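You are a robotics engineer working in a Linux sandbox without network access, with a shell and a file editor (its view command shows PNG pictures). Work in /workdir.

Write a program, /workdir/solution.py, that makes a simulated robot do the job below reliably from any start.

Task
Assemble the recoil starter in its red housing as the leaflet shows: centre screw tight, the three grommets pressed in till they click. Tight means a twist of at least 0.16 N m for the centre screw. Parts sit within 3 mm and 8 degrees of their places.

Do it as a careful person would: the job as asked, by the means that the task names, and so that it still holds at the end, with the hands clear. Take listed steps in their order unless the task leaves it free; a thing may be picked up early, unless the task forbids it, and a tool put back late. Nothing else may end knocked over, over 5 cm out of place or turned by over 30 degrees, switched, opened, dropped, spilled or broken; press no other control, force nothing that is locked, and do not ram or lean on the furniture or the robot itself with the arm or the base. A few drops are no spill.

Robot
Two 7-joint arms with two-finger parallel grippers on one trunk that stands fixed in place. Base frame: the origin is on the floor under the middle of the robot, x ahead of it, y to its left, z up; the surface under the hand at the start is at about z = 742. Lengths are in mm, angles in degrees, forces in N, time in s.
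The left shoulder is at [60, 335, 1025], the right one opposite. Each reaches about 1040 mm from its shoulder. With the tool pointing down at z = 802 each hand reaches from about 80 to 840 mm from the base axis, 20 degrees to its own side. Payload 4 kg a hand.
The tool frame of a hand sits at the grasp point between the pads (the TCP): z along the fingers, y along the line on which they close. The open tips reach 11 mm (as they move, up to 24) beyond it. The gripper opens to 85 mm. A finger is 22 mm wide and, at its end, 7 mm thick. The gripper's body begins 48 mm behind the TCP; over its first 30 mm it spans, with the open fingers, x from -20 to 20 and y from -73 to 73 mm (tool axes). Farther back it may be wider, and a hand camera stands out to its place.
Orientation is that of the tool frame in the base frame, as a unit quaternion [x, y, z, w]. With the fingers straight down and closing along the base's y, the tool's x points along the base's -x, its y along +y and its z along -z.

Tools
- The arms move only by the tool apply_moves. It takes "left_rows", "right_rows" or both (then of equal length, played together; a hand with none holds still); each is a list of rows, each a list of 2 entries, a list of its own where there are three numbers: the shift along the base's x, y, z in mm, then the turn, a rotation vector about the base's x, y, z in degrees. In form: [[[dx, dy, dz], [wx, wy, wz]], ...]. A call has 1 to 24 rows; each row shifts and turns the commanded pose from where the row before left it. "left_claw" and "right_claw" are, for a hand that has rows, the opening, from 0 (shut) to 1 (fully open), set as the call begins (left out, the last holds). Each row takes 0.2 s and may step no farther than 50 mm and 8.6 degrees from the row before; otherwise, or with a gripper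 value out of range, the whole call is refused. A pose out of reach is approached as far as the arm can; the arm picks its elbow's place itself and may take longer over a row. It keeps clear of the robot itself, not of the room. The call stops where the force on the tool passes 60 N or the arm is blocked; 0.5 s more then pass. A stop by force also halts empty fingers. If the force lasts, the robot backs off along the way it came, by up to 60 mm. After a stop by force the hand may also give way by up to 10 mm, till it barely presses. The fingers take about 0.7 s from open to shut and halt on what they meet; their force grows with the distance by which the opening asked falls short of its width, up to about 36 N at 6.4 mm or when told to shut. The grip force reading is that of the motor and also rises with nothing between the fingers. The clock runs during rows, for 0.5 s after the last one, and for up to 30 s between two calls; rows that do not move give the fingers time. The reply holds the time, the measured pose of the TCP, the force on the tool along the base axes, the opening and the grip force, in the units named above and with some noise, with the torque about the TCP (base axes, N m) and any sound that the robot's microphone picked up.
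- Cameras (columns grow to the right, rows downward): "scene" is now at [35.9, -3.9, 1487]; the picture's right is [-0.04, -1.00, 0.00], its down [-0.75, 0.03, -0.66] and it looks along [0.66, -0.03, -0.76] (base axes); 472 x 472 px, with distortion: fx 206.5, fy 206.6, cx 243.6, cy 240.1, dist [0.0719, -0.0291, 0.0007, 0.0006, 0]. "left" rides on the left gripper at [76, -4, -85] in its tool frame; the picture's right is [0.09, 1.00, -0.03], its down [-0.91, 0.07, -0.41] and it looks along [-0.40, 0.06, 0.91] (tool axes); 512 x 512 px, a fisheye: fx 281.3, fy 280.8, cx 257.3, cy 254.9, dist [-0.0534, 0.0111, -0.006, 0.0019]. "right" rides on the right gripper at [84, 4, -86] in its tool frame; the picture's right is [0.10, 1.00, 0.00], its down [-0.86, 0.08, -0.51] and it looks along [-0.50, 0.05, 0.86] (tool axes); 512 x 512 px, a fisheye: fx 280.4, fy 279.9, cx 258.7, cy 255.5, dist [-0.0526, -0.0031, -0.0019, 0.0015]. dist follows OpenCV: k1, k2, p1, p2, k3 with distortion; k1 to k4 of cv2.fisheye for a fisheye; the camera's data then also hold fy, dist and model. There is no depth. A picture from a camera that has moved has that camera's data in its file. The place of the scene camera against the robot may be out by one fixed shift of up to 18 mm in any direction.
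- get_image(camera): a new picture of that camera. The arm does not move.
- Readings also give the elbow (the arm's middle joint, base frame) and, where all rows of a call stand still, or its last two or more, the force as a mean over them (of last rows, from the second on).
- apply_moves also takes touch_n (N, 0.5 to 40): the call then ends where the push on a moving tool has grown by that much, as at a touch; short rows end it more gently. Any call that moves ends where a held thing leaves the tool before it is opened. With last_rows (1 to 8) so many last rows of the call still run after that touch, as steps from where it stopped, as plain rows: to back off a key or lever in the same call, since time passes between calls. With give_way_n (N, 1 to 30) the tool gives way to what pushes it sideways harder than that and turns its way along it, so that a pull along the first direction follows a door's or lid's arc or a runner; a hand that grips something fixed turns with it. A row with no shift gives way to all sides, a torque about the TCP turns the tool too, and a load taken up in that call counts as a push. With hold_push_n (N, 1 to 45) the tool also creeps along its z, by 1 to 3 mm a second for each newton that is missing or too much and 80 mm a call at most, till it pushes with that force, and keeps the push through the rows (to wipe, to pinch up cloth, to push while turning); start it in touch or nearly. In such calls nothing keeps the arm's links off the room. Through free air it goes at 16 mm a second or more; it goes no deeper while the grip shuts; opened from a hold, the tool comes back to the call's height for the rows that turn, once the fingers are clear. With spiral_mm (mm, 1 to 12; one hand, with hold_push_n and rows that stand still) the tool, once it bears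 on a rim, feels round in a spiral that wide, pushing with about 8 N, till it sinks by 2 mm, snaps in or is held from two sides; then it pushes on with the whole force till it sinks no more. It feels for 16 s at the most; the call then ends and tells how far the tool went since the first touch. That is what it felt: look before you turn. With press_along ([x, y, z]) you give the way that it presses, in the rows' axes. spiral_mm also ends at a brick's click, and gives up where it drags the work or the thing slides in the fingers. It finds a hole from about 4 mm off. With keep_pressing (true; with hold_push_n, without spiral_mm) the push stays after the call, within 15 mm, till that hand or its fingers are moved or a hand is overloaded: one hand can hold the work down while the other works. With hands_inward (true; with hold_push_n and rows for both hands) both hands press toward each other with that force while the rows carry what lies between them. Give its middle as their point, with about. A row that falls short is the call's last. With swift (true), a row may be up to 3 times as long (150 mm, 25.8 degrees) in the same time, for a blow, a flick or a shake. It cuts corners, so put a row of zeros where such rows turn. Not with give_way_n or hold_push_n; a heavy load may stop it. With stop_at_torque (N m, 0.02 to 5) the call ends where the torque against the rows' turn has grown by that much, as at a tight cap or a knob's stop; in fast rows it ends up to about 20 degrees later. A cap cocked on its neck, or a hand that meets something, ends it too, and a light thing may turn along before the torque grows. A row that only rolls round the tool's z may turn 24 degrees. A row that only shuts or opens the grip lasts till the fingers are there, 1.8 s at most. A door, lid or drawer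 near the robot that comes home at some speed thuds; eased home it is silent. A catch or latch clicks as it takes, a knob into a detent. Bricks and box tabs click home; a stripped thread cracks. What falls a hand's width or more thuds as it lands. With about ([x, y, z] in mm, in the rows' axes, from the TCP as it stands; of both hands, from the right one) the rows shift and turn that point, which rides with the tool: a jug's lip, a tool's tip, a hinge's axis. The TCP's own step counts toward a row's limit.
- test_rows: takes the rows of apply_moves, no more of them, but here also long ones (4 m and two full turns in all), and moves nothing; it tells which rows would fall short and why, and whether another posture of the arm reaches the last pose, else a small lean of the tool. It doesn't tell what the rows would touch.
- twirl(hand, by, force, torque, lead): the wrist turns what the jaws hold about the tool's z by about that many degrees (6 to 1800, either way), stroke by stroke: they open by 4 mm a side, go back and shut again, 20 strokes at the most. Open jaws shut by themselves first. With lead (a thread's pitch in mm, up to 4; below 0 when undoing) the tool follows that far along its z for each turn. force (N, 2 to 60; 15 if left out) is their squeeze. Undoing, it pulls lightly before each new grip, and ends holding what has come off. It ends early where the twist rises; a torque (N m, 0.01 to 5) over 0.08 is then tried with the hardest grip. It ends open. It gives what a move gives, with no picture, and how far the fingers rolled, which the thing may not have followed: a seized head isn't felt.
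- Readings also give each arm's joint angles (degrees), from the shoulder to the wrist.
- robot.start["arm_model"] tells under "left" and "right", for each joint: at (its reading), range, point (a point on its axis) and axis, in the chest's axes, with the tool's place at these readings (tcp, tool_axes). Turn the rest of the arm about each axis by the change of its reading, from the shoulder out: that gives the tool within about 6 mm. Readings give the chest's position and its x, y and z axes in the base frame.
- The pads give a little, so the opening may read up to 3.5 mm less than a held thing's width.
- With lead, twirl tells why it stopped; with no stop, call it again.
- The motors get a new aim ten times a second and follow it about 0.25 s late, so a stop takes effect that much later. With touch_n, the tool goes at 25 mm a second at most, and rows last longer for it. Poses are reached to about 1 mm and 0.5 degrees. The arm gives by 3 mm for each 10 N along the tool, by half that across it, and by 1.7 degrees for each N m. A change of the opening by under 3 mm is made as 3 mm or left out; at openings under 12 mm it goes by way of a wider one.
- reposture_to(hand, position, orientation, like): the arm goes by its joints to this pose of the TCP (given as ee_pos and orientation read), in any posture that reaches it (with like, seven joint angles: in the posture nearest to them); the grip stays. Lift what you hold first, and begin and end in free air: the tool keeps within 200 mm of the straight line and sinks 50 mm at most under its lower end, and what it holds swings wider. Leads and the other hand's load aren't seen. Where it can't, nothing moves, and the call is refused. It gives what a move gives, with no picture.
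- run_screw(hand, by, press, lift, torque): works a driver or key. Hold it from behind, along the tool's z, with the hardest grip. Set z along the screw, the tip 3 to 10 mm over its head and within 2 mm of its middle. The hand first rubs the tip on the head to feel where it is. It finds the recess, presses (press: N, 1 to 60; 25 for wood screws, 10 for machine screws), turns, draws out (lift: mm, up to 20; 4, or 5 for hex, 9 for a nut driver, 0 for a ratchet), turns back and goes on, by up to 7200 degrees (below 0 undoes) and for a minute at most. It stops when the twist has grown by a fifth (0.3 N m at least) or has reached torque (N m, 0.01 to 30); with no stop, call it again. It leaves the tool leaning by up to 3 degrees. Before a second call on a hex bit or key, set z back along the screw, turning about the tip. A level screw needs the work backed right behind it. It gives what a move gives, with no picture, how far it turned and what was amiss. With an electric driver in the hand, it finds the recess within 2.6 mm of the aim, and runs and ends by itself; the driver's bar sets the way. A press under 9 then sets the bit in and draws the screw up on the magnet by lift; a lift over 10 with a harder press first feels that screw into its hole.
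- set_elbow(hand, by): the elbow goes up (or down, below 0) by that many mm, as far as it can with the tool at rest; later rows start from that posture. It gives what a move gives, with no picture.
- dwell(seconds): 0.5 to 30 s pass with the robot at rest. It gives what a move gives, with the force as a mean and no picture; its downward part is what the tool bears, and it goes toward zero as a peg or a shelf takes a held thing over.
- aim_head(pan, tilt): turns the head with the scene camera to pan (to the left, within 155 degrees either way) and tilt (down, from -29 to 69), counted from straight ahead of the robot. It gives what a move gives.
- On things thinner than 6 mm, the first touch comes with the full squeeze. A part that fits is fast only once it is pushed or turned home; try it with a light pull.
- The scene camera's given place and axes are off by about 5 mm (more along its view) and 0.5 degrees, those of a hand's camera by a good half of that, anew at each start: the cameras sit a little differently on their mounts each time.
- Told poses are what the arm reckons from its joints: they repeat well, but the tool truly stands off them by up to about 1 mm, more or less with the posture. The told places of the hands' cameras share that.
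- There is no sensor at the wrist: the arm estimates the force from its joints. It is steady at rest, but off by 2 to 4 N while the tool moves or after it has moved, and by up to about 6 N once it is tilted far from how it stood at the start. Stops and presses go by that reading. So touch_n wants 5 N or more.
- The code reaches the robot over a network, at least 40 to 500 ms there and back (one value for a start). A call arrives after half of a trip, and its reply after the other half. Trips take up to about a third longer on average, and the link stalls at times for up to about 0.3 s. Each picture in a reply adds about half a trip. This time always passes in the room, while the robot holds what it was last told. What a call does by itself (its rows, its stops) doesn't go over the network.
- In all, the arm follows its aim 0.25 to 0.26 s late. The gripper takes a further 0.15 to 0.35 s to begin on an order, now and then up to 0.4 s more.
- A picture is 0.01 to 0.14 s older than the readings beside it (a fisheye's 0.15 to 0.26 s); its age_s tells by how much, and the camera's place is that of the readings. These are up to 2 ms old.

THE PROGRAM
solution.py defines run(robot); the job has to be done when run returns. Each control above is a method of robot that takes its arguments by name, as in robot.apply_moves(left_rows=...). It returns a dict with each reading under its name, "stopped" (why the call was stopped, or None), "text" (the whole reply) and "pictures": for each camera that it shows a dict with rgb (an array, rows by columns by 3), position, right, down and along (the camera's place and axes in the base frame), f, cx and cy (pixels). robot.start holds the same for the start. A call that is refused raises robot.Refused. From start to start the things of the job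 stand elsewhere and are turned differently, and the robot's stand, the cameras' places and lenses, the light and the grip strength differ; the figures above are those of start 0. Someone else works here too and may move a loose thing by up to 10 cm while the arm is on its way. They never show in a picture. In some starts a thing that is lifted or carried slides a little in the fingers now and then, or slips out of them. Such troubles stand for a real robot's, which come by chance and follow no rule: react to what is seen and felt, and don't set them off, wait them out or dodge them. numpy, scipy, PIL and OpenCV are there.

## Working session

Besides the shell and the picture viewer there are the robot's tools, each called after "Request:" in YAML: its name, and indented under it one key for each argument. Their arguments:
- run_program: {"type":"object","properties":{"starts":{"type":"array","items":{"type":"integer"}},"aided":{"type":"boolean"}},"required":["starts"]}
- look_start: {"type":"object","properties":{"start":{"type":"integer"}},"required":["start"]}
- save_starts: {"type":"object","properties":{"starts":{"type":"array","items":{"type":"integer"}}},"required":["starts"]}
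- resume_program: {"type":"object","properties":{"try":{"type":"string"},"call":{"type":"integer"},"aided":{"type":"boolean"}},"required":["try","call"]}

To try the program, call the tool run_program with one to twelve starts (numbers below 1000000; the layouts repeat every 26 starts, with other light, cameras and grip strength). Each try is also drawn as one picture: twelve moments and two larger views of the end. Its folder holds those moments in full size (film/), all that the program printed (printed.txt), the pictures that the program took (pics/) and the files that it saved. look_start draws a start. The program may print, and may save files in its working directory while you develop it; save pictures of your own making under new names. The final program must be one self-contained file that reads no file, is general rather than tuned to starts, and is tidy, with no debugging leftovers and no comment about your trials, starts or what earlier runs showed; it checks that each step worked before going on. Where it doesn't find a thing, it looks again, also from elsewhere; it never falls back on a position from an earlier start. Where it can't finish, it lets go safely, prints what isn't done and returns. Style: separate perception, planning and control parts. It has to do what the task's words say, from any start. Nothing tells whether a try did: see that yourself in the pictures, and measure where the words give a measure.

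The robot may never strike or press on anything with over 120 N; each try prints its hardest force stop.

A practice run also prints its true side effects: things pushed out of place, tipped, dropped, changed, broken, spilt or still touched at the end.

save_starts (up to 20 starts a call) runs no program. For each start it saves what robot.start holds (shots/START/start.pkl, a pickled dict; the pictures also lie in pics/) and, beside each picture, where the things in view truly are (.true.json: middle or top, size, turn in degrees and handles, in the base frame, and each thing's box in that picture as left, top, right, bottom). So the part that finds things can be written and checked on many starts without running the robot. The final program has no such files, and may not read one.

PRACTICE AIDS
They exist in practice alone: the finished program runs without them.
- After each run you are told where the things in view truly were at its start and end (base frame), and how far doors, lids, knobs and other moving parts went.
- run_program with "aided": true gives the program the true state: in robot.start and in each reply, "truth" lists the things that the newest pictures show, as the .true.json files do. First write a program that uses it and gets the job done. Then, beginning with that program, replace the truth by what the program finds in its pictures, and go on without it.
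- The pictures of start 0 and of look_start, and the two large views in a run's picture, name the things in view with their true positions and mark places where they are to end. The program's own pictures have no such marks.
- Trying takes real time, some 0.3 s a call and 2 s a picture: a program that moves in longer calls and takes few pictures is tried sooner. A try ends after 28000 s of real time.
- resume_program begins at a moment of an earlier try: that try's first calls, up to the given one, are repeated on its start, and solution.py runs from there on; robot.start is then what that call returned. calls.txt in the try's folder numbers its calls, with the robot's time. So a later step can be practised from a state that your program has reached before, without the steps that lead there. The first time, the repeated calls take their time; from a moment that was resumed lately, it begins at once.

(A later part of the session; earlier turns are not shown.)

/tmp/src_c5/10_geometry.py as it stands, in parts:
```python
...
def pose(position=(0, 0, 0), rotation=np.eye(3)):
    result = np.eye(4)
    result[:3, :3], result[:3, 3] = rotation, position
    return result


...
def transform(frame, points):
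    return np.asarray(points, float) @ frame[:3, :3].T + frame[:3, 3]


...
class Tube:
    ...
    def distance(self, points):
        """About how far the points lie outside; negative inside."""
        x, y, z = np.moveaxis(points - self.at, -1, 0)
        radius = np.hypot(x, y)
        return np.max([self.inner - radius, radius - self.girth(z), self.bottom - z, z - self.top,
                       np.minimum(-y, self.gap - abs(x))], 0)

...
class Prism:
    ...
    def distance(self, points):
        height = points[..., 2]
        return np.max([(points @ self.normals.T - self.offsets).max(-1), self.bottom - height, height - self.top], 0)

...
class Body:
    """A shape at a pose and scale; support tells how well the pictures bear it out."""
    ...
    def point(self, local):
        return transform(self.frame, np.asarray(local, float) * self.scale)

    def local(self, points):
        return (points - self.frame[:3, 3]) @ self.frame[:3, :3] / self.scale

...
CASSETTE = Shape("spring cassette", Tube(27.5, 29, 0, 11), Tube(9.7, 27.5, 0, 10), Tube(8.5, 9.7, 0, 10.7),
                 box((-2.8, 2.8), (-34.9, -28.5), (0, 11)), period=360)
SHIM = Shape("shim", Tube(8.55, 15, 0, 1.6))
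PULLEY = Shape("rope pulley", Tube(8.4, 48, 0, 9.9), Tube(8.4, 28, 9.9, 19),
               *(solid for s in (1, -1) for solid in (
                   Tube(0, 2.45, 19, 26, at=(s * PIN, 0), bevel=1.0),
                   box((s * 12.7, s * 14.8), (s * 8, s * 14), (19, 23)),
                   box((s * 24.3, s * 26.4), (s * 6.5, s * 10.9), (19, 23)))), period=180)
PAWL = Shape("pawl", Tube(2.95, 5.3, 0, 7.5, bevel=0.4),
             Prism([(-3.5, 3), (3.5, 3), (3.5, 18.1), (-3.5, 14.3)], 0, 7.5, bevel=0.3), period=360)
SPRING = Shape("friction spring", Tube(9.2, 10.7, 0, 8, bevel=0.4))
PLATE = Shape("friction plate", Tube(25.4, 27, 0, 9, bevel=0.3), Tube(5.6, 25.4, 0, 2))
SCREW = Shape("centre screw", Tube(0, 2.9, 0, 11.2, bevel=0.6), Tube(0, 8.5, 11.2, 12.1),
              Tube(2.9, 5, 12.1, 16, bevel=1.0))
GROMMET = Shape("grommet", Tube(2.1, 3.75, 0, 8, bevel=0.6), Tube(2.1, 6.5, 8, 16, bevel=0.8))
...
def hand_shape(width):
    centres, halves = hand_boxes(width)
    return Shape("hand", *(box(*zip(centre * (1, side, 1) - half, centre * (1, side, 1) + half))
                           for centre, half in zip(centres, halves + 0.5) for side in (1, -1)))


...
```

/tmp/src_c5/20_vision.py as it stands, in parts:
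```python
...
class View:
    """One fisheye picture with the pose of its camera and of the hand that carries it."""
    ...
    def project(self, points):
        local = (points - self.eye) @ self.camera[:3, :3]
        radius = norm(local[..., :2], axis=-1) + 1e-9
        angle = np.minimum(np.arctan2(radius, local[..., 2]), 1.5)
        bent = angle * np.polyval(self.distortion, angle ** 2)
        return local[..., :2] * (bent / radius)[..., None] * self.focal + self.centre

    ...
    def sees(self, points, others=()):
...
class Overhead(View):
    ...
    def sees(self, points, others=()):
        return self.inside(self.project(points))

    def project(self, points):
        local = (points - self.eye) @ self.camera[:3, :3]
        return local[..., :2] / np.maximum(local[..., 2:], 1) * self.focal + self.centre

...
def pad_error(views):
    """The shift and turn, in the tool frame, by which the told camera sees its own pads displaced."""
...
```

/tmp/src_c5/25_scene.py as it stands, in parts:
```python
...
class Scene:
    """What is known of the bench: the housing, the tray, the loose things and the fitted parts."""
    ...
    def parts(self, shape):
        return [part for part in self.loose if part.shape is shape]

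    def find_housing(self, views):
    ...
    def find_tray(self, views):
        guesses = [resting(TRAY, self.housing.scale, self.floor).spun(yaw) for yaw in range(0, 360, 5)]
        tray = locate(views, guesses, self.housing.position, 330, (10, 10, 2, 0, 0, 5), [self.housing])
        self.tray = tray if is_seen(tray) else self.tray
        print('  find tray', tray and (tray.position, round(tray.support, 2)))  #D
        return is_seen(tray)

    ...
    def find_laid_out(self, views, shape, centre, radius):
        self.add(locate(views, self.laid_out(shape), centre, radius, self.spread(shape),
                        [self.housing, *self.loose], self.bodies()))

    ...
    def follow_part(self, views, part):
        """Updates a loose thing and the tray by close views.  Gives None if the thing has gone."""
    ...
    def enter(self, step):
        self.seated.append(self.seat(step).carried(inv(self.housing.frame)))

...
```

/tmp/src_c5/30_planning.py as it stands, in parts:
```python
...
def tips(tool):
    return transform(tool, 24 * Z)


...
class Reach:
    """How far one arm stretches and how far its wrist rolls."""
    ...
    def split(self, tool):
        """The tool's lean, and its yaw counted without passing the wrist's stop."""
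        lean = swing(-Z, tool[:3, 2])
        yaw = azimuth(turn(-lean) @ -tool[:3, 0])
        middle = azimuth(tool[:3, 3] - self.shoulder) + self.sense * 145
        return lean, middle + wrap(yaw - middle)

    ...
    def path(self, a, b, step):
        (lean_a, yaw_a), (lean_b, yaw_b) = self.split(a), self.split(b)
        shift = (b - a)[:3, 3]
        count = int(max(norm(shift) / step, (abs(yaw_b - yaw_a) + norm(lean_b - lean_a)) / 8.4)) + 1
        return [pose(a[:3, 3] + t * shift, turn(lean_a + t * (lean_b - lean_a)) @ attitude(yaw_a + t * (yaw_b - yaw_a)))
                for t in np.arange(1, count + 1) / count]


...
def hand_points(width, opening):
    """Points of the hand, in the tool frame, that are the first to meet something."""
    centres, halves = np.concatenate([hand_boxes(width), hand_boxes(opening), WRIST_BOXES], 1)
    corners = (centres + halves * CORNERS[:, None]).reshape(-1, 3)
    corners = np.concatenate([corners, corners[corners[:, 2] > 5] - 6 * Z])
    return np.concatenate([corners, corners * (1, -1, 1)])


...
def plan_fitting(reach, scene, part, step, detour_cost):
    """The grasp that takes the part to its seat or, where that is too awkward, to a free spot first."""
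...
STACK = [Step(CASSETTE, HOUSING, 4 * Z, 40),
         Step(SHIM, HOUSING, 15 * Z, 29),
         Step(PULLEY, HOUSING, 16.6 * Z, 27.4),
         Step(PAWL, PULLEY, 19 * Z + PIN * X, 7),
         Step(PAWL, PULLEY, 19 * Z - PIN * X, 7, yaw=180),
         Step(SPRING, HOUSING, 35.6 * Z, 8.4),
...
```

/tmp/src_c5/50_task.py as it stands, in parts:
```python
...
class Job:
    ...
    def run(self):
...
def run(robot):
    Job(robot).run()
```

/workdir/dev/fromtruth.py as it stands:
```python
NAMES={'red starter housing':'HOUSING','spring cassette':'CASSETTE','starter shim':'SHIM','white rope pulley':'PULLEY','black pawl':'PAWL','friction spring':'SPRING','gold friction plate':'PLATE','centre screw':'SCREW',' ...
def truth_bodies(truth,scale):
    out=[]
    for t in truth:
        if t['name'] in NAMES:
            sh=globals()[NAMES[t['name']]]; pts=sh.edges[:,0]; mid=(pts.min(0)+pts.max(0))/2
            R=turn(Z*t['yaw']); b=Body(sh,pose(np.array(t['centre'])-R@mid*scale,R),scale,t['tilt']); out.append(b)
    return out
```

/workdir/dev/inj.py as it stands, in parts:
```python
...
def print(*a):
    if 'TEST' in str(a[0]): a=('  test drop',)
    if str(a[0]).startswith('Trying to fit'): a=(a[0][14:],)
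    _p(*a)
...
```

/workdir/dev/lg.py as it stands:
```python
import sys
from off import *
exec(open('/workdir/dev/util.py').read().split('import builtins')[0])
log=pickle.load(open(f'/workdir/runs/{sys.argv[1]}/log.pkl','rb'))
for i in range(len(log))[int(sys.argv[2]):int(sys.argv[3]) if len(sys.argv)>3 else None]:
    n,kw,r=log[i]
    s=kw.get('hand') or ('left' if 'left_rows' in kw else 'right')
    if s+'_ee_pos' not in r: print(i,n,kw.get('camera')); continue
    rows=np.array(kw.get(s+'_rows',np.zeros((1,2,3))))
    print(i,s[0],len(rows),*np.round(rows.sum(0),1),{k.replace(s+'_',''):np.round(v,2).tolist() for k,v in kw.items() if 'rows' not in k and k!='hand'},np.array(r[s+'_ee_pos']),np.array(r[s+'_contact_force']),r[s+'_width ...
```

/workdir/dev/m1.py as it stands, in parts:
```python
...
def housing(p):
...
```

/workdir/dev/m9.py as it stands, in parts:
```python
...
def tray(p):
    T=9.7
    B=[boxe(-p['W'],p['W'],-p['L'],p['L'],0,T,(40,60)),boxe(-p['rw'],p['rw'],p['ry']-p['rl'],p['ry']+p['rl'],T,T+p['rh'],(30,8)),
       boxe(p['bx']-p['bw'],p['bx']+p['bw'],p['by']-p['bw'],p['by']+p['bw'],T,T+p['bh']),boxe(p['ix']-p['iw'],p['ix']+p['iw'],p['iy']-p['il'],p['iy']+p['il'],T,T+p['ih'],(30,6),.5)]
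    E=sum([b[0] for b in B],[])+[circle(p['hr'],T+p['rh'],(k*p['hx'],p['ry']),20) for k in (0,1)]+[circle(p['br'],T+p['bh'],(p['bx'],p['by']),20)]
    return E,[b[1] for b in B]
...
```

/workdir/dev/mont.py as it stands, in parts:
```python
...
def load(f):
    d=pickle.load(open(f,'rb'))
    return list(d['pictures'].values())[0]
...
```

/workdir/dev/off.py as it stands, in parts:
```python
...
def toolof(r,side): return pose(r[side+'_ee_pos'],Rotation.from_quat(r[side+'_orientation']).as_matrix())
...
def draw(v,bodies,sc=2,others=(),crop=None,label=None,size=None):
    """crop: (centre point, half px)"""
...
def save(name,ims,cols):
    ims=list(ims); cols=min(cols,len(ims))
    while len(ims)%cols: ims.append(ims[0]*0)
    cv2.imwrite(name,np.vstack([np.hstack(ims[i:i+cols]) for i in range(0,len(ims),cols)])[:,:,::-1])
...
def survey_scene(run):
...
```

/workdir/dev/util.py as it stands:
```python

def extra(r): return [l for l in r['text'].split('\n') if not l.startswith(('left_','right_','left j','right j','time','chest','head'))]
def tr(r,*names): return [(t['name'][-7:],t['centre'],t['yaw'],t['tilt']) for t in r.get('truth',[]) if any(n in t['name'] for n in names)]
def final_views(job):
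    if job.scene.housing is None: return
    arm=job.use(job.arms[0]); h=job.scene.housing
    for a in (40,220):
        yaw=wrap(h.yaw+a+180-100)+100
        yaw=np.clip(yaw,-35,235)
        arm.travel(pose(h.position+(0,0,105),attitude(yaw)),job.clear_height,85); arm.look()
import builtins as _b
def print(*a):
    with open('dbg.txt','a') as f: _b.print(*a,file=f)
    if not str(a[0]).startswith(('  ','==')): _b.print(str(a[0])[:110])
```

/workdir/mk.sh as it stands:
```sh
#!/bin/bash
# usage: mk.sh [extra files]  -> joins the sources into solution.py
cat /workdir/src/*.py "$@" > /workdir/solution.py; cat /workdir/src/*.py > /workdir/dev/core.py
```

Request:
run_program:
  starts: [5,6]

```text
start 5: the program ran to its end; ended at 1821 s after 978 calls; force stops 0; side effects: none; picture: runs/032_start5/film.png
truly, at the start (base frame, mm): red starter housing middle [581.0, 69.0, 766.0], turned -119.0 degrees; spring cassette middle [497.0, 217.0, 748.0], turned -33.0 degrees; starter shim middle [600.0, -54.0, 758.0], turned -81.0 degrees; white rope pulley middle [624.0, 287.0, 756.0], turned -90.0 degrees; black pawl middle [681.0, -24.0, 756.0], turned 0.0 degrees; black pawl middle [647.0, -56.0, 756.0], turned 8.0 degrees; friction spring middle [585.0, -104.0, 756.0], turned -93.0 degrees; gold friction plate middle [463.0, 332.0, 747.0], turned -86.0 degrees; centre screw middle [687.0, -71.0, 761.0], turned -76.0 degrees; rubber grommet middle [509.0, -35.0, 761.0], turned -92.0 degrees; rubber grommet middle [527.0, -71.0, 762.0], turned -86.0 degrees; rubber grommet middle [517.0, -126.0, 761.0], turned -67.0 degrees; orange ring nut middle [582.0, -284.0, 753.0], turned -60.0 degrees; red neck ring middle [594.0, -397.0, 745.0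]; grey hose tail middle [663.0, -383.0, 765.0], turned -36.0 degrees; iron impeller middle [509.0, -424.0, 756.0], turned -87.0 degrees
truly, at the end (base frame, mm): red starter housing middle [583.0, 83.0, 766.0], turned -165.0 degrees; white rope pulley middle [580.0, 91.0, 772.0], turned -164.0 degrees; black pawl middle [563.0, 79.0, 782.0], turned -170.0 degrees; gold friction plate middle [580.0, 90.0, 791.0], turned -142.0 degrees; centre screw middle [580.0, 90.0, 784.0], turned 98.0 degrees; rubber grommet middle [624.0, 135.0, 771.0], turned -76.0 degrees; rubber grommet middle [520.0, 106.0, 771.0], turned -118.0 degrees; rubber grommet middle [597.0, 30.0, 771.0], turned 59.0 degrees; iron impeller middle [509.0, -424.0, 756.0], turned -87.0 degrees; cream diffuser middle [520.0, -542.0, 768.0], turned -45.0 degrees; red neck ring middle [594.0, -397.0, 745.0]; orange ring nut middle [582.0, -284.0, 753.0], turned -60.0 degrees; new filter middle [483.0, 588.0, 768.0], turned -136.0 degrees; scrap tray middle [617.0, 479.0, 758.0], turned -52.0 degrees; grey hose tail middle [663.0, -383.0, 765.0], turned -36.0 degrees; blue pump casing middle [713.0, -492.0, 777.0], turned -86.0 degrees
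Trying to fit the pawl: the pawl does not sit in its place.
Trying to tighten the screw: the screw does not come tight.
The starter is assembled.

start 6: the program ran to its end; ended at 2570 s after 953 calls; force stops 0; side effects: none; picture: runs/032_start6/film.png
truly, at the start (base frame, mm): red starter housing middle [601.0, 63.0, 756.0], turned -76.0 degrees; spring cassette middle [470.0, 108.0, 739.0], turned -90.0 degrees; starter shim middle [583.0, -92.0, 749.0], turned -78.0 degrees; white rope pulley middle [607.0, 255.0, 746.0], turned -100.0 degrees; black pawl middle [628.0, -112.0, 747.0], turned -1.0 degrees; black pawl middle [624.0, -64.0, 747.0], turned 15.0 degrees; friction spring middle [589.0, -131.0, 747.0], turned -106.0 degrees; gold friction plate middle [482.0, 262.0, 738.0], turned -112.0 degrees; centre screw middle [667.0, -143.0, 755.0], turned -90.0 degrees; rubber grommet middle [507.0, -62.0, 751.0], turned -103.0 degrees; rubber grommet middle [524.0, -109.0, 752.0], turned -90.0 degrees; rubber grommet middle [499.0, -143.0, 751.0], turned -89.0 degrees; orange ring nut middle [594.0, -363.0, 745.0], turned -46.0 degrees; cross screwdriver middle [692.0, 106.0, 749.0], turned -62.0 degrees
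truly, at the end (base frame, mm): red starter housing middle [601.0, 63.0, 756.0], turned -77.0 degrees; white rope pulley middle [594.0, 61.0, 762.0], turned -78.0 degrees; black pawl middle [604.0, 44.0, 771.0], turned -77.0 degrees; gold friction plate middle [595.0, 61.0, 780.0], turned -170.0 degrees; centre screw middle [667.0, -143.0, 755.0], turned -90.0 degrees; rubber grommet middle [507.0, -62.0, 751.0], turned -103.0 degrees; rubber grommet middle [524.0, -109.0, 752.0], turned -90.0 degrees; rubber grommet middle [499.0, -143.0, 751.0], turned -89.0 degrees; iron impeller middle [488.0, -472.0, 747.0], turned -39.0 degrees; new filter middle [488.0, 529.0, 758.0], turned -90.0 degrees; red neck ring middle [563.0, -439.0, 737.0]; orange ring nut middle [594.0, -363.0, 745.0], turned -46.0 degrees; cream diffuser middle [483.0, -572.0, 759.0], turned -49.0 degrees; scrap tray middle [710.0, 428.0, 749.0], turned -116.0 degrees; blue pump casing middle [681.0, -566.0, 768.0], turned -91.0 degrees; grey hose tail middle [738.0, -401.0, 756.0], turned -67.0 degrees
Trying to fit the centre screw: the centre screw cannot be gripped as it lies.
Trying to fit the centre screw: the centre screw was not found.
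Trying to fit the centre screw: the centre screw was not found.
Trying to fit the centre screw: the centre screw was not found.
Trying to fit the centre screw: the centre screw was not found.
Trying to fit the centre screw: the centre screw was not found.
Trying to fit the centre screw: the centre screw was not found.
Not done: fit the centre screw, run the screw down, tighten the screw, put the screwdriver back, fit grommet 1, press grommet 1 in, fit grommet 2, press grommet 2 in, fit grommet 3, press grommet 3 in.
```

```bash
cd /workdir; ls runs/032_start6; ls runs/032_start6/pics | head -8;  ls runs/032_start6/pics | wc -l; cat runs/032_start6/pics/$(ls runs/032_start6/pics | grep json | sed -n 5p) | tr -d ' \n' | cut -c1-600; echo; grep -n get_image runs/032_start6/calls.txt | sed -n '60,75p' | cut -c1-100; tail -2 runs/032_start6/calls.txt | cut -c1-200
```

```text
calls.txt
film
film.png
pics
printed.txt
solution.py
000_left.json
000_left.png
000_right.json
000_right.png
000_scene.json
000_scene.png
004_left.json
004_left.png
776
{"position":[622.2,195.5,997.6],"right":[0.0109,0.9977,0.067],"down":[0.8702,-0.0425,0.491],"along":[0.4927,0.0529,-0.8686],"f":290.6,"cx":265.1,"cy":263.4,"fy":290.1,"dist":[-0.0357,0.0079,0.0032,0.0021],"model":"fisheye","age_s":0.205}

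259:259 483.6 s get_image
262:262 491.9 s get_image
264:264 494.1 s get_image
275:275 510.4 s get_image
278:278 517.7 s get_image
280:280 520.2 s get_image
294:294 539.3 s get_image
296:296 541.2 s get_image
301:301 575.2 s get_image
303:303 577.3 s get_image
305:305 579.2 s get_image
307:307 607.6 s get_image
309:309 609.6 s get_image
311:311 611.5 s get_image
313:313 617.8 s get_image
315:315 619.8 s get_image
952 2565.9 s apply_moves
953 2570.0 s apply_moves
```

```bash
cd /workdir && ls shots; cat >> dev/off.py <<'E'
def cleanviews(run,widths={}):
    import json,glob
    st=pickle.load(open(f'/workdir/shots/{run.split("start")[1]}/start.pkl','rb')); V={}; M={}
    cam=lambda p:pose(p['position'],Rotation.from_matrix(np.array([p['right'],p['down'],p['along']],float).T).as_matrix())
    for s in('left','right'):
        M=inv(toolof(st,s))@cam(st['pictures'][s]); vs=[]
        for f in sorted(glob.glob(f'/workdir/runs/{run}/pics/*_{s}.json'),key=lambda f:int(f.split('/')[-1].split('_')[0]))[1:]:
            i=int(f.split('/')[-1].split('_')[0]); p=json.load(open(f)); p['rgb']=cv2.imread(f[:-4]+'png')[:,:,::-1].copy()
            v=View(p,cam(p),cam(p)@inv(M),widths.get(i,(55,70,85)[min(len(vs),2)])); v.side=s; vs.append(v); V[i]=v
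        c=inv(pad_error(vs[:3]))
        for v in vs: v.camera=v.tool@c@inv(v.tool)@v.camera
    return dict(sorted(V.items())),st
def scene_from(vs):
    import core
    p=getattr(core,'print',print); core.print=lambda *a:None
    sc=Scene(); sc.find_housing(vs[:6]); sc.find_tray(vs[3:6])
    for s in (PULLEY,CASSETTE,PLATE): sc.find_laid_out(vs[:3],s,sc.housing.position+180*Y,330)
    for s in (*[GROMMET]*3,PAWL,PAWL,SHIM,SPRING,SCREW): sc.find_laid_out(vs[6:9],s,sc.tray.position,130)
    sc.record,sc.surveyed=vs[:9],list(sc.loose); core.print=p
    return sc
E
./mk.sh; cat > /tmp/a.py <<'E'
from off import *
V,st=cleanviews('032_start6',{294:51,296:51}); sc=scene_from(list(V.values()))
s=sc.parts(SCREW)[0]; print(s.position,s.tilt,s.support,sc.tray.local(s.position),sc.housing.scale)
sc.loose=[b for b in sc.loose if b.shape in(SCREW,GROMMET)]
for k in STACK[:7]: sc.enter(k)
for side in('left','right'): print(plan_fitting(Reach(st,side),sc,s,STACK[7],35).cost)
t0=sc.tray
s2=sc.follow_part([V[294],V[296]],s); print(sc.tray.local(s2.position),sc.tray.position-t0.position,sc.tray.support)
for side in('left','right'): print(plan_fitting(Reach(st,side),sc,s2,STACK[7],35).cost)
save('/tmp/a.png',[draw(V[i],[s2,sc.tray],crop=(s.middle,80),size=400,others=[s2,sc.tray]) for i in(294,296,301)],3)
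E
./py /tmp/a.py
```

```text
0
1
10
104
11
12
2
26
27
28
29
3
30
31
32
33
34
35
36
37
38
4
5
52
53
54
55
56
6
7
78
8
9
[ 667.31 -143.08  746.33] 2.8880145319632837 0.6323885 [35.23 81.9  13.22] 0.9508683296009772
125.05693440119217
107.08112223928056Traceback (most recent call last):
  File "/tmp/a.py", line 8, in <module>
    s2=sc.follow_part([V[294],V[296]],s); print(sc.tray.local(s2.position),sc.tray.position-t0.position,sc.tray.support)
                       ~^^^^^
KeyError: 294
```

```bash
cd /workdir && cat > /tmp/a.py <<'E'
from off import *
import glob,os
for d in sorted(glob.glob('runs/02[68]_*')+glob.glob('runs/030_*')):
    if not os.path.exists(d+'/log.pkl'): continue
    log=pickle.load(open(d+'/log.pkl','rb')); best=(0,); st=[]
    for i,(n,kw,r) in enumerate(log):
        for s in('left','right'):
            if s+'_rows' in kw:
                T=toolof(r,s); P=transform(T,hand_points(r[s+'_width'],r[s+'_width'])); k=P[:,0].argmax()
                if r['stopped'] and 'force' in r['stopped']: st.append((i,P[k].round(),T[:3,3].round(),np.round(r[s+'_contact_force'])))
                best=max(best,(round(P[k,0]),round(P[k,2]),round(tips(T)[0])))
    h=[t['centre'] for t in log[0][2]['truth'] if 'housing' in t['name']]
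    print(d[5:],np.round(h[0][:2]) if h else '',best,*st)
E
./py /tmp/a.py | sed 's/array//g; s/  */ /g'; python - <<'E'
import cv2,numpy as np
ims=[cv2.imread(f'/workdir/shots/{k}/pics/'+[f for f in __import__('os').listdir(f'/workdir/shots/{k}/pics') if f.endswith('scene.png')][0])[90:330,60:420] for k in (0,8,10,12)]
cv2.imwrite('/tmp/a.png',cv2.resize(np.vstack([np.hstack(ims[:2]),np.hstack(ims[2:])]),None,fx=1.5,fy=1.5,interpolation=cv2.INTER_CUBIC))
E
```

```text
026_start0 [659. 16.] (894, 839, 851) (94, ([662., -6., 765.]), ([642., 15., 783.]), ([ 1., -2., 3.])) (156, ([ 732., -50., 1064.]), ([670., -3., 806.]), ([-1., -2., 2.])) (194, ([733., 19., 884.]), ([629., 34., 806.]), ([-1., -3., 2.])) (317, ([717., 5., 961.]), ([648., 16., 820.]), ([-2., -0., 3.])) (331, ([ 718., 4., 1080.]), ([648., 16., 820.]), ([-0., -3., 2.])) (346, ([717., 6., 960.]), ([647., 16., 819.]), ([-0., -2., 2.])) (360, ([717., 4., 959.]), ([647., 16., 819.]), ([-1., -1., 2.])) (375, ([717., 4., 958.]), ([648., 16., 818.]), ([ 0., -3., 1.])) (390, ([716., 5., 958.]), ([647., 16., 818.]), ([-2., -3., 2.])) (407, ([717., 5., 957.]), ([648., 16., 817.]), ([-1., -3., 3.])) (421, ([718., 5., 956.]), ([649., 17., 816.]), ([-2., -2., 2.])) (437, ([718., 5., 956.]), ([649., 17., 816.]), ([ 2., -3., 2.])) (452, ([719., 5., 955.]), ([649., 17., 815.]), ([0., 0., 2.])) (466, ([720., 6., 955.]), ([651., 18., 815.]), ([-2., -2., 2.])) (492, ([720., 6., 955.]), ([651., 18., 814.]), ([-0., -1., 1.])) (519, ([ 721., 7., 1073.]), ([650., 18., 814.]), ([ 0., -3., 2.])) (544, ([ 720., 7., 1074.]), ([650., 20., 814.]), ([-1., -3., 2.])) (683, ([ 691., -32., 1023.]), ([643., 11., 972.]), ([ 0., -0., 2.])) (765, ([743., 41., 942.]), ([699., 1., 797.]), ([-2., -2., 3.])) (783, ([ 676., 137., 1049.]), ([611., 77.,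 795.]), ([ 2., -0., 3.])) (789, ([767., -35., 940.]), ([700., -1., 803.]), ([-1., -3., 2.])) (843, ([ 721., -101., 1046.]), ([653., -35., 794.]), ([ 0., -1., 3.])) (849, ([ 704., 81., 1066.]), ([639., 87., 804.]), ([ 0., -1., 2.])) (905, ([ 733., 151., 1045.]), ([666., 79., 794.]), ([ 1., -1., 3.])) (911, ([656., 10., 946.]), ([595., -15., 804.]), ([ 0., -2., 1.]))
026_start1 [540. 53.] (773, 1044, 731) (79, ([ 657., 19., 1020.]), ([541., 57., 780.]), ([ 0., -1., 2.])) (139, ([ 614., 51., 1060.]), ([542., 30., 801.]), ([ 0., -0., 1.])) (170, ([626., 61., 881.]), ([523., 78., 802.]), ([-2., 2., 2.])) (277, ([ 603., 54., 1076.]), ([532., 56., 816.]), ([-1., 1., 2.])) (292, ([603., 54., 955.]), ([532., 55., 815.]), ([-1., -0., 2.])) (306, ([ 606., 54., 1074.]), ([533., 55., 815.]), ([-0., 1., 1.])) (323, ([ 605., 55., 1074.]), ([534., 56., 814.]), ([-1., 1., 2.])) (337, ([604., 55., 954.]), ([534., 56., 813.]), ([ 0., -0., 3.])) (352, ([ 606., 54., 1073.]), ([535., 56., 813.]), ([-0., 1., 2.])) (367, ([ 607., 56., 1073.]), ([536., 57., 813.]), ([0., 1., 4.])) (381, ([608., 55., 952.]), ([537., 57., 812.]), ([-0., 0., 2.])) (396, ([ 609., 55., 1071.]), ([537., 58., 811.]), ([-0., -0., 3.])) (410, ([609., 58., 951.]), ([539., 60., 811.]), ([-1., 0., 1.])) (425, ([ 611., 61., 1070.]), ([540., 61., 810.]), ([0., 0., 1.])) (442, ([ 612., 60., 1070.]), ([541., 62., 810.]), ([-2., 0., 3.])) (468, ([611., 61., 949.]), ([541., 62., 809.]), ([-1., -0., 3.])) (523, ([ 602., 26., 1011.]), ([541., 49., 960.]), ([0., 0., 0.])) (607, ([ 575., 126., 1052.]), ([511., 112., 791.]), ([-1., 0., 0.])) (612, ([640., -11., 939.]), ([572., 13., 800.]), ([-0., 1., 2.])) (668, ([574., 33., 936.]), ([518., 14., 790.]), ([-1., 2., 2.])) (672, ([ 632., 167., 1056.]), ([566., 120., 800.]), ([-1., 2., -0.]))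 (709, ([ 537., 16., 1054.]), ([481., 61., 794.]), ([0., 0., 2.])) (725, ([648., 174., 915.]), ([582., 103., 791.]), ([ 0., -0., 4.])) (730, ([ 534., 83., 1062.]), ([481., 58., 799.]), ([-1., -0., 3.]))
026_start2 [578. -19.] (835, 856, 765) (78, ([578., 0., 759.]), ([560., -22., 778.]), ([1., 0., 2.])) (138, ([ 664., -58., 1063.]), ([594., -34., 804.]), ([ 1., 1., -1.])) (148, ([ 670., -52., 1059.]), ([594., -32., 801.]), ([1., 1., 2.])) (294, ([ 641., -33., 1074.]), ([570., -22., 815.]), ([ 0., -0., 2.])) (308, ([640., -35., 954.]), ([570., -23., 814.]), ([1., 0., 3.])) (322, ([641., -32., 954.]), ([571., -21., 814.]), ([1., 0., 1.])) (338, ([642., -31., 953.]), ([573., -21., 813.]), ([0., 0., 1.])) (352, ([ 645., -33., 1072.]), ([574., -21., 813.]), ([0., 0., 3.])) (366, ([ 645., -32., 1072.]), ([575., -21., 812.]), ([ 1., -0., 2.])) (380, ([ 646., -31., 1071.]), ([576., -20., 811.]), ([-0., -0., 2.])) (396, ([ 648., -31., 1070.]), ([577., -20., 811.]), ([0., 1., 2.])) (411, ([647., -32., 950.]), ([577., -20., 810.]), ([0., 0., 2.])) (425, ([648., -31., 950.]), ([578., -20., 810.]), ([1., 0., 2.])) (442, ([ 649., -33., 1069.]), ([579., -20., 809.]), ([ 0., -1., 3.])) (572, ([ 623., -71., 1017.]), ([571., -34., 966.]), ([0., 1., 2.])) (653, ([ 607., 85., 1048.]), ([547., 33., 790.]), ([-0., 0., 2.])) (658, ([ 702., -91., 1056.]), ([634., -45., 799.]), ([ 0., -1., 1.])) (715, ([ 652., -140., 1041.]), ([583., -75., 789.]), ([0., 0., 2.])) (719, ([ 635., 34., 1062.]), ([573., 46., 800.]), ([2., 0., 1.])) (773, ([669., 105., 915.]), ([601., 39., 790.]), ([0., 0., 3.])) (778, ([ 589., -40., 1061.]), ([527., -55., 799.]), ([ 1., -0., 2.]))
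026_start3 [676. 37.] (809, 998, 745) (103, ([787., -60., 917.]), ([734., -28., 773.]), ([0., 0., 2.]))
026_start4 [586. 28.] (830, 953, 758) (79, ([ 639., 70., 1041.]), ([579., 30., 782.]), ([-1., -0., 0.])) (141, ([ 658., 55., 1064.]), ([592., 8., 807.]), ([-0., -2., 3.])) (172, ([665., 64., 886.]), ([561., 52., 807.]), ([-0., -2., 1.])) (284, ([649., 24., 961.]), ([579., 30., 821.]), ([-1., 0., 1.])) (299, ([649., 24., 960.]), ([579., 30., 820.]), ([-0., -1., 1.])) (314, ([650., 23., 960.]), ([580., 30., 820.]), ([-2., -0., 0.])) (328, ([652., 26., 959.]), ([582., 33., 819.]), ([-1., -0., 2.])) (342, ([654., 28., 959.]), ([584., 35., 819.]), ([-0., -1., 0.])) (356, ([ 656., 28., 1078.]), ([585., 36., 818.]), ([-1., -0., 1.])) (370, ([655., 31., 958.]), ([585., 36., 817.]), ([-1., -1., 1.])) (384, ([656., 32., 957.]), ([586., 37., 817.]), ([-2., 0., -0.])) (400, ([ 658., 31., 1076.]), ([587., 36., 816.]), ([-1., -1., 1.])) (415, ([658., 29., 956.]), ([588., 37., 816.]), ([-1., -0., 1.])) (429, ([ 659., 29., 1075.]), ([589., 37., 815.]), ([-1., 0., 1.])) (472, ([ 643., -3., 1023.]), ([585., 26., 973.]), ([ 0., -0., 2.])) (505, ([829., 415., 920.]), ([758., 200., 773.]), ([ 0., -2., -0.])) (540, ([ 696., 15., 1057.]), ([625., -18., 800.]), ([-1., -0., 2.])) (556, ([620., 76., 939.]), ([557., 83., 795.]), ([0., 1., 0.])) (561, ([ 692., -63., 1062.]), ([624., -21., 805.]), ([0., 0., 1.])) (616, ([ 626., -27., 1058.]), ([565., -20., 796.]), ([1., 0., 2.])) (622, ([682., 131., 942.]), ([616., 93., 805.]), ([-0., -1., 2.])) (671, ([703., 144., 919.]), ([637., 73., 796.]), ([-0., -2., 3.])) (676, ([ 583., 48., 1068.]), ([527., 28., 805.]), ([-0., -1., 1.]))
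026_start7 [628. 76.] (828, 892, 761) (84, ([ 676., 25., 1028.]), ([620., 75., 769.]), ([3., 1., 2.])) (175, ([702., 77., 875.]), ([602., 93., 792.]), ([1., 1., 2.])) (235, ([690., 95., 936.]), ([622., 76., 796.]), ([ 3., -3., 2.])) (252, ([762., -89., 921.]), ([ 698., -120., 781.]), ([2., 1., 1.])) (278, ([ 694., 69., 1065.]), ([622., 74., 806.]), ([1., 1., 2.])) (292, ([ 695., 68., 1064.]), ([623., 74., 805.]), ([ 1., -0., 3.])) (307, ([ 695., 71., 1064.]), ([624., 75., 804.]), ([1., 1., 2.])) (322, ([ 696., 69., 1064.]), ([625., 75., 804.]), ([0., 0., 2.])) (339, ([ 698., 70., 1063.]), ([626., 76., 804.]), ([ 1., -0., 2.])) (353, ([ 700., 69., 1062.]), ([628., 76., 803.]), ([2., 1., 3.])) (368, ([699., 71., 942.]), ([629., 77., 802.]), ([2., 1., 3.])) (383, ([ 701., 71., 1062.]), ([629., 77., 802.]), ([1., 0., 3.])) (400, ([700., 71., 941.]), ([630., 77., 801.]), ([ 1., -0., 3.])) (414, ([ 701., 71., 1061.]), ([630., 77., 801.]), ([ 1., -0., 3.])) (430, ([700., 72., 940.]), ([630., 78., 800.]), ([ 1., -1., 2.])) (456, ([701., 74., 940.]), ([631., 79., 800.]), ([2., 1., 2.])) (504, ([685., 44., 998.]), ([626., 71., 947.]), ([ 3., -2., 1.])) (582, ([656., 158., 924.]), ([591., 135., 783.]), ([ 3., -4., -1.])) (587, ([744., 33., 929.]), ([675., 60., 790.]), ([1., 1., 2.])) (648, ([ 684., 145., 1052.]), ([616., 146., 792.]), ([ 4., -2., 1.])) (705, ([709., 218., 904.]), ([646., 141., 783.]), ([ 4., -1., -1.])) (711, ([630., 80., 934.]), ([574., 50., 790.]), ([1., 1., 2.]))
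028_start10 [590. 68.] (787, 1054, 642) (159, ([ 664., -133., 984.]), ([590., -1., 762.]), ([-2., -2., 3.])) (180, ([660., 27., 814.]), ([600., 5., 762.]), ([-1., -2., 3.])) (648, ([569., 141., 778.]), ([540., 141., 784.]), ([ 0., -1., 6.])) (658, ([570., 141., 778.]), ([541., 141., 784.]), ([ 1., -3., 5.])) (668, ([570., 141., 778.]), ([541., 140., 785.]), ([ 0., -3., 6.])) (740, ([461., 45., 761.]), ([435., 27., 766.]), ([ 1., -0., 2.])) (817, ([ 659., -146., 760.]), ([ 630., -137., 772.]), ([-1., -3., 4.]))
028_start11 [607. 2.] (950, 863, 909) (137, ([ 789., -184., 948.]), ([619., -69., 773.]), ([ 4., -1., 0.])) (155, ([ 725., -239., 966.]), ([630., -66., 784.]), ([ 3., -2., 0.])) (173, ([ 708., -249., 966.]), ([630., -65., 784.]), ([ 4., -3., 1.])) (315, ([667., 44., 898.]), ([594., -21., 810.]), ([0., 1., 0.])) (325, ([668., 43., 896.]), ([595., -21., 809.]), ([ 0., 0., -0.])) (523, ([647., 44., 949.]), ([590., 6., 808.]), ([2., 1., 3.])) (683, ([570., 72., 784.]), ([542., 68., 793.]), ([-2., 1., 2.])) (693, ([571., 72., 785.]), ([542., 68., 793.]), ([-1., 0., 2.])) (701, ([572., 72., 786.]), ([544., 68., 794.]), ([-2., -1., 1.])) (842, ([575., -37., 793.]), ([548., -45., 804.]), ([-3., 2., 0.])) (856, ([578., -37., 795.]), ([551., -46., 806.]), ([-2., 3., 1.])) (868, ([578., -37., 795.]), ([552., -46., 806.]), ([-1., 3., 2.])) (876, ([576., -37., 794.]), ([549., -46., 805.]), ([-2., 1., 1.])) (884, ([578., -36., 795.]), ([551., -45., 806.]), ([-2., 2., 2.])) (892, ([577., -38., 795.]), ([551., -47., 806.]), ([-2., 3., -0.]))
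028_start8 [562. 25.] (814, 1068, 672) (52, ([583., 123., 910.]), ([513., 124., 769.]), ([ 1., 0., -0.])) (156, ([ 593., -139., 752.]), ([ 567., -119., 766.]), ([ 1., -1., 2.])) (174, ([593., -98., 751.]), ([ 565., -114., 766.]), ([ 2., -1., 2.])) (700, ([612., 83., 930.]), ([564., 132., 789.]), ([ 1., -2., 0.])) (716, ([614., 84., 930.]), ([564., 132., 789.]), ([-0., -3., -1.]))
028_start9 [613. 41.] (811, 1065, 707) (130, ([721., -54., 831.]), ([666., -29., 775.]), ([-1., -1., 2.])) (306, ([671., -58., 807.]), ([634., -87., 784.]), ([1., 2., 4.])) (324, ([670., -57., 806.]), ([633., -86., 784.]), ([-2., 1., 4.])) (340, ([671., -57., 807.]), ([634., -86., 784.]), ([-0., 2., 4.])) (516, ([ 763., -109., 940.]), ([ 700., -130., 799.]), ([-1., 1., 4.])) (799, ([587., -20., 791.]), ([559., -17., 798.]), ([1., 2., 4.])) (813, ([588., -21., 792.]), ([560., -17., 799.]), ([2., 2., 3.]))
030_start10 [590. 68.] (823, 850, 763) (640, ([ 661., 93., 1059.]), ([596., 49., 801.]), ([0., 0., 2.])) (654, ([ 661., 90., 1059.]), ([597., 48., 801.]), ([2., 0., 1.])) (664, ([ 665., 91., 1060.]), ([599., 48., 802.]), ([ 3., -1., 2.])) (679, ([ 657., 91., 1055.]), ([596., 49., 797.]), ([ 2., -0., 3.])) (867, ([ 786., -310., 946.]), ([ 576., -258., 784.]), ([-5., -6., 3.])) (1240, ([594., 110., 898.]), ([572., 72., 812.]), ([-1., -4., 4.])) (1248, ([594., 110., 829.]), ([572., 72., 812.]), ([-2., -4., 2.])) (1256, ([594., 111., 829.]), ([573., 73., 812.]), ([-2., -4., 4.]))
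030_start12 [536. -6.] (800, 977, 581) (141, ([ 562., -112., 763.]), ([ 537., -126., 772.]), ([2., 2., 1.])) (168, ([ 567., -116., 763.]), ([ 540., -125., 772.]), ([1., 2., 1.])) (196, ([ 776., -201., 920.]), ([ 561., -134., 772.]), ([ 1., -1., 0.])) (223, ([ 683., -332., 922.]), ([ 562., -144., 772.]), ([ 1., -0., 1.])) (869, ([ 589., 36., 1062.]), ([530., -4., 802.]), ([ 0., -2., 3.])) (958, ([ 650., 42., 1055.]), ([540., -6., 814.]), ([ 0., -2., 1.])) (970, ([ 647., -54., 1056.]), ([540., -5., 814.]), ([ 0., -2., 2.])) (978, ([ 650., -55., 1055.]), ([540., -5., 814.]), ([ 1., -1., 2.])) (1136, ([ 512., -113., 802.]), ([484., -81., 781.]), ([2., 1., 1.])) (1160, ([ 512., -114., 800.]), ([484., -81., 779.]), ([1., 2., 3.]))
030_start29 [676. 37.] (856, 897, 754) (166, ([ 760., -46., 1029.]), ([670., 33., 788.]), ([-1., -1., 2.])) (281, ([ 754., -191., 989.]), ([672., -30., 789.]), ([-2., -0., 1.])) (324, ([725., 71., 953.]), ([683., 22., 810.]), ([ 0., -1., 2.])) (341, ([ 762., -216., 963.]), ([670., -34., 787.]), ([ 1., -0., 0.])) (367, ([ 766., -214., 962.]), ([669., -33., 787.]), ([ 2., -0., 1.])) (914, ([734., 58., 959.]), ([669., 42., 818.]), ([ 1., -0., 3.])) (924, ([727., 63., 961.]), ([668., 43., 817.]), ([-0., -0., 2.])) (940, ([718., 70., 963.]), ([668., 43., 817.]), ([-1., 0., 4.])) (1172, ([748., -12., 954.]), ([718., 36., 807.]), ([-2., 0., 0.])) (1182, ([746., -1., 891.]), ([718., 36., 807.]), ([1., 1., 1.])) (1190, ([749., -1., 891.]), ([720., 36., 807.]), ([-2., 1., 1.])) (1198, ([743., -1., 891.]), ([717., 36., 806.]), ([-2., 2., 2.])) (1206, ([743., -1., 891.]), ([718., 37., 806.]), ([-0., 1., 2.])) (1214, ([742., -3., 892.]), ([719., 36., 806.]), ([-2., 1., 2.])) (1226, ([759., -19., 951.]), ([722., 35., 808.]), ([-1., 0., -0.]))
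030_start8 [562. 25.] (944, 902, 905) (143, ([597., -95., 756.]), ([ 570., -104., 766.]), ([-1., -2., 4.])) (195, ([ 608., 76., 1028.]), ([554., 25., 769.]), ([-0., -2., 3.])) (253, ([ 607., 71., 1040.]), ([553., 24., 780.]), ([ 2., -1., 1.])) (470, ([540., 225., 746.]), ([517., 214., 762.]), ([1., 1., 1.])) (615, ([ 623., 42., 1053.]), ([547., 28., 795.]), ([ 3., -1., 1.])) (819, ([921., -33., 853.]), ([877., 8., 830.]), ([-22., -3., 8.])) (824, ([939., -23., 872.]), ([892., 25., 847.]), ([-6., -1., 2.])) (886, ([658., 62., 931.]), ([609., 26., 787.]), ([ 0., -1., 2.])) (1035, ([532., -36., 771.]), ([507., -31., 786.]), ([2., 0., 1.])) (1049, ([532., -36., 771.]), ([507., -31., 786.]), ([ 2., -1., 0.])) (1063, ([533., -36., 771.]), ([508., -31., 786.]), ([ 3., -1., 3.])) (1071, ([531., -37., 765.]), ([506., -32., 780.]), ([ 1., -2., 1.]))
```

View /tmp/a.png

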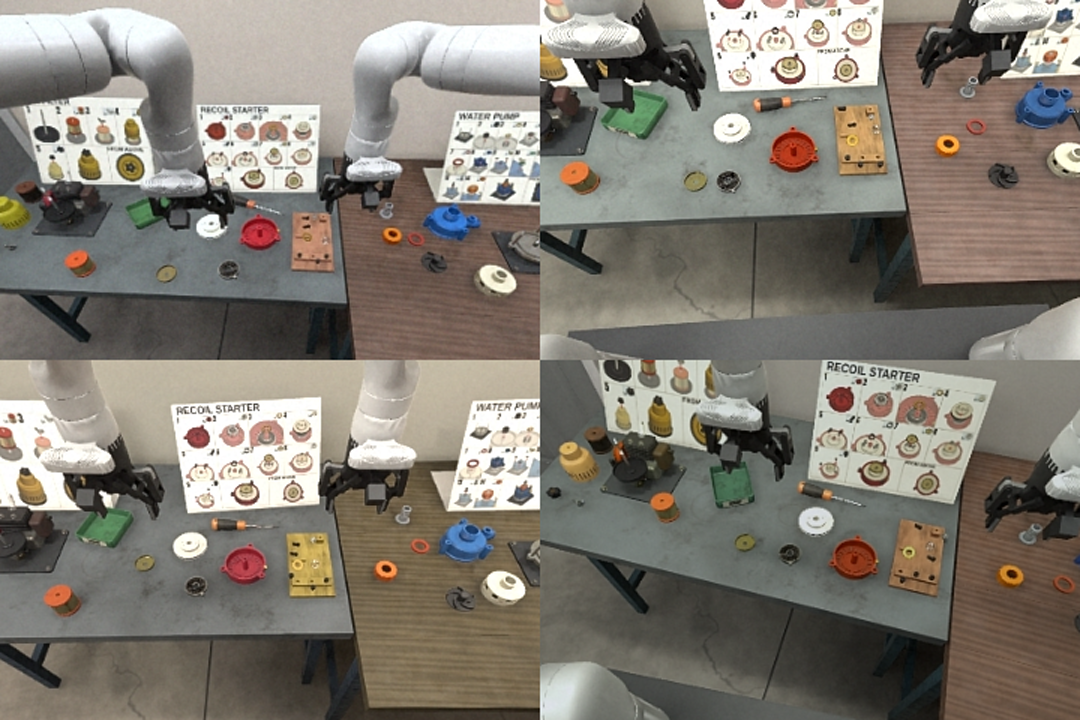

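```bash
cd /workdir && cat > /tmp/a.py <<'E'
from off import *
ims=[]
for run in ('026_start0','028_start8','030_start12'):
    sc,V,log,m=survey_scene(run); t=sc.tray
    print(run,t.local(sc.housing.position).round(),round(t.scale,3))
    g=np.stack(np.meshgrid(np.arange(-560,260,2.),np.arange(300,-300,-2.),[0]),-1)[:,:,0]; P=t.point(g)
    vs=sc.record[:6]; D=np.array([norm((P-v.eye)[...,:2],axis=2)+1e4*~v.sees(P.reshape(-1,3)).reshape(P.shape[:2]) for v in vs]).argmin(0)
    im=np.zeros(P.shape,np.uint8)
    for k,v in enumerate(vs): im[D==k]=cv2.remap(v.rgb,v.project(P).astype(np.float32),None,1)[D==k]
    im[(g[...,0]%100==0)&(g[...,1]%10==0)|(g[...,1]%100==0)&(g[...,0]%10==0)]=(255,255,0); ims.append(im)
save('/tmp/a.png',ims,3)
E
./py /tmp/a.py
```

```text
026_start0 [-161.   10.   -0.] 1.01
028_start8 [-173.  -40.    0.] 0.963
030_start12 [-158.  -62.   -0.] 0.945
```

View /tmp/a.png

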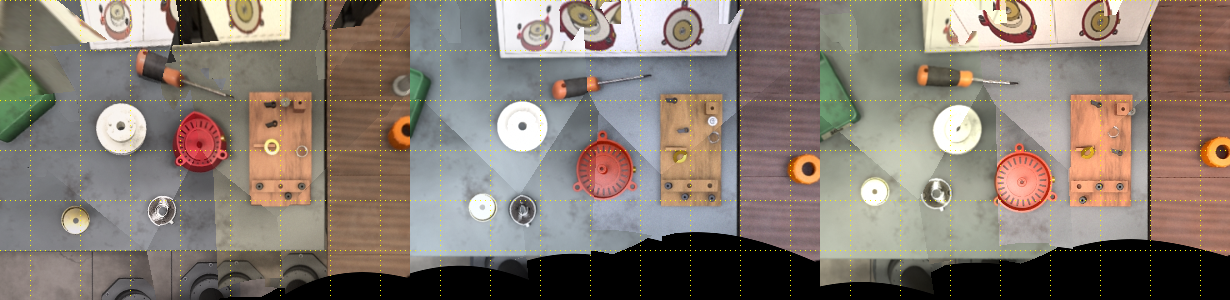

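```bash
cd /workdir && ./py dev/lg.py 028_start11 153 157 | cut -c1-220;  ./py dev/lg.py 028_start9 304 308 | cut -c1-220; ./py dev/lg.py 030_start29 339 343 | cut -c1-220; grep -c "met something" runs/028*/dbg.txt runs/030*/dbg.txt | tr '\n' ' '; grep -h "met something\|does not get" runs/028*/dbg.txt runs/030*/dbg.txt | sort | uniq -c
```

```text
153 r 1 [ 0.  0. -1.] [ 0.  0. -0.] {} [629.9 -65.1 789.7] [ 2.2 -1.9 -0.1] 38.1 []
154 r 6 [ 0.  0. -6.] [ 0.  0. -0.] {} [630.3 -65.  784. ] [ 3.3 -2.3  0.7] 38.1 []
155 r 11 [  0.    0.  -19.6] [-0. -0.  0.] {'touch_n': 6.0} [630.4 -65.5 783.5] [ 3.2 -2.3  0.2] 38.4 ['in row 4 (right hand): the force on the tool changed by as much as ']
156 r 5 [0. 0. 0.] [ 0.  0. -0.] {'claw': 0.53} [629.5 -65.3 783.7] [ 3.3 -1.4 -0.4] 45.3 []
304 r 1 [ 0.  0. -1.] [-0.  0.  0.] {} [633.5 -86.7 794. ] [0.  1.4 2.9] 27.3 []
305 r 6 [ 0.  0. -6.] [ 0. -0.  0.] {} [633.5 -86.8 788.4] [0.4 1.3 4.5] 27.3 []
306 r 8 [  0.    0.  -13.5] [0. 0. 0.] {'touch_n': 6.0} [633.5 -86.9 784. ] [0.9 1.6 4.5] 27.3 ['in row 6 (right hand): the force on the tool changed by as much as ']
307 r 5 [0. 0. 0.] [-0. -0.  0.] {'claw': 0.4} [633.6 -87.  784. ] [1.3 1.7 3.6] 34.4 []
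339 r 1 [-0.7  0.1  6.1] [-0.  0. -0.] {} [668.7 -32.7 792.6] [-0.6  0.5 -1.4] 27.2 []
340 r 6 [ 0.  0. -6.] [ 0. -0. -0.] {} [669.1 -32.9 788.1] [-0.2 -1.7  0.8] 27.2 []
341 r 9 [  0.    0.  -14.3] [-0. -0. -0.] {'touch_n': 6.0} [669.9 -33.8 786.8] [ 1.1 -0.4  0.4] 27.2 ['in row 5 (right hand): the force on the tool changed by as much as ']
342 r 5 [0. 0. 0.] [-0.  0.  0.] {'claw': 0.4} [668.7 -32.5 787. ] [ 0.3 -1.  -0.4] 34.4 []
runs/028_start10/dbg.txt:2 runs/028_start11/dbg.txt:2 runs/028_start8/dbg.txt:3 runs/028_start9/dbg.txt:3 runs/030_start10/dbg.txt:1 runs/030_start12/dbg.txt:2 runs/030_start29/dbg.txt:3 runs/030_start8/dbg.txt:0       4 grommet 3: the fingers met something over the grommet.
      7 the pawl: the fingers met something over the pawl.
      3 the pawl: the right arm does not get to its place.
      4 the shim: the fingers met something over the shim.
      1 the spring cassette: the fingers met something over the spring cassette.
```

```bash
cd /workdir && cat > /tmp/a.py <<'E'
from off import *
ims=[]
for run,ks in (('028_start11',(155,)),('028_start9',(306,)),('030_start29',(341,)),('028_start8',(700,)),('030_start12',(1136,))):
    sc,V,log,m=survey_scene(run)
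    for k in ks:
        n,kw,r=log[k]; s='left' if 'left_rows' in kw else 'right'; T=toolof(r,s); w=r[s+'_width']
        P=transform(T,hand_points(w,w)); H=Body(hand_shape(round(w)),T)
        j=max(i for i in V if i<k); tr=V[j].truth
        near=sorted((round(float(H.shape.distance(H.local(np.array(t['centre'],float))))),t['name'][-6:],H.local(np.array(t['centre'])).round().tolist()) for t in tr)[:2]
        print(run,'up',T[2,:3],'floor',round(P[:,2].min()-sc.floor),'tray',round(sc.tray.shape.distance(sc.tray.local(P)).min()),round(H.shape.distance(H.local(sc.tray.cloud)).min()),'hous',round(H.shape.distance(H.local(sc.housing.cloud)).min()),near)
        ims.append(draw(V[j],[],sc=.5))
save('/tmp/a.png',ims,5)
E
./py /tmp/a.py
```

```text
028_start11 up [ 0.58  0.   -0.81] floor 16 tray 10 9 hous -3 []
028_start9 up [-0.61  0.   -0.79] floor 11 tray 0 5 hous 24 [(13, 'k pawl', [-1.0, 0.0, 30.0]), (13, 'spring', [21.0, 38.0, 13.0])]
030_start29 up [ 0.61  0.   -0.79] floor 13 tray 13 12 hous -3 [(13, 'k pawl', [-14.0, -0.0, 33.0]), (23, 'rommet', [-20.0, -66.0, 10.0])]
028_start8 up [-0.02 -0.   -1.  ] floor 33 tray 159 151 hous 29 [(5, 'rommet', [-5.0, -1.0, 11.0]), (24, ' plate', [-37.0, -53.0, 12.0])]
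030_start12 up [-0.49  0.   -0.87] floor 17 tray 8 6 hous -1 [(12, 'rommet', [11.0, -0.0, 36.0]), (39, 'ssette', [-43.0, 50.0, 64.0])]
```

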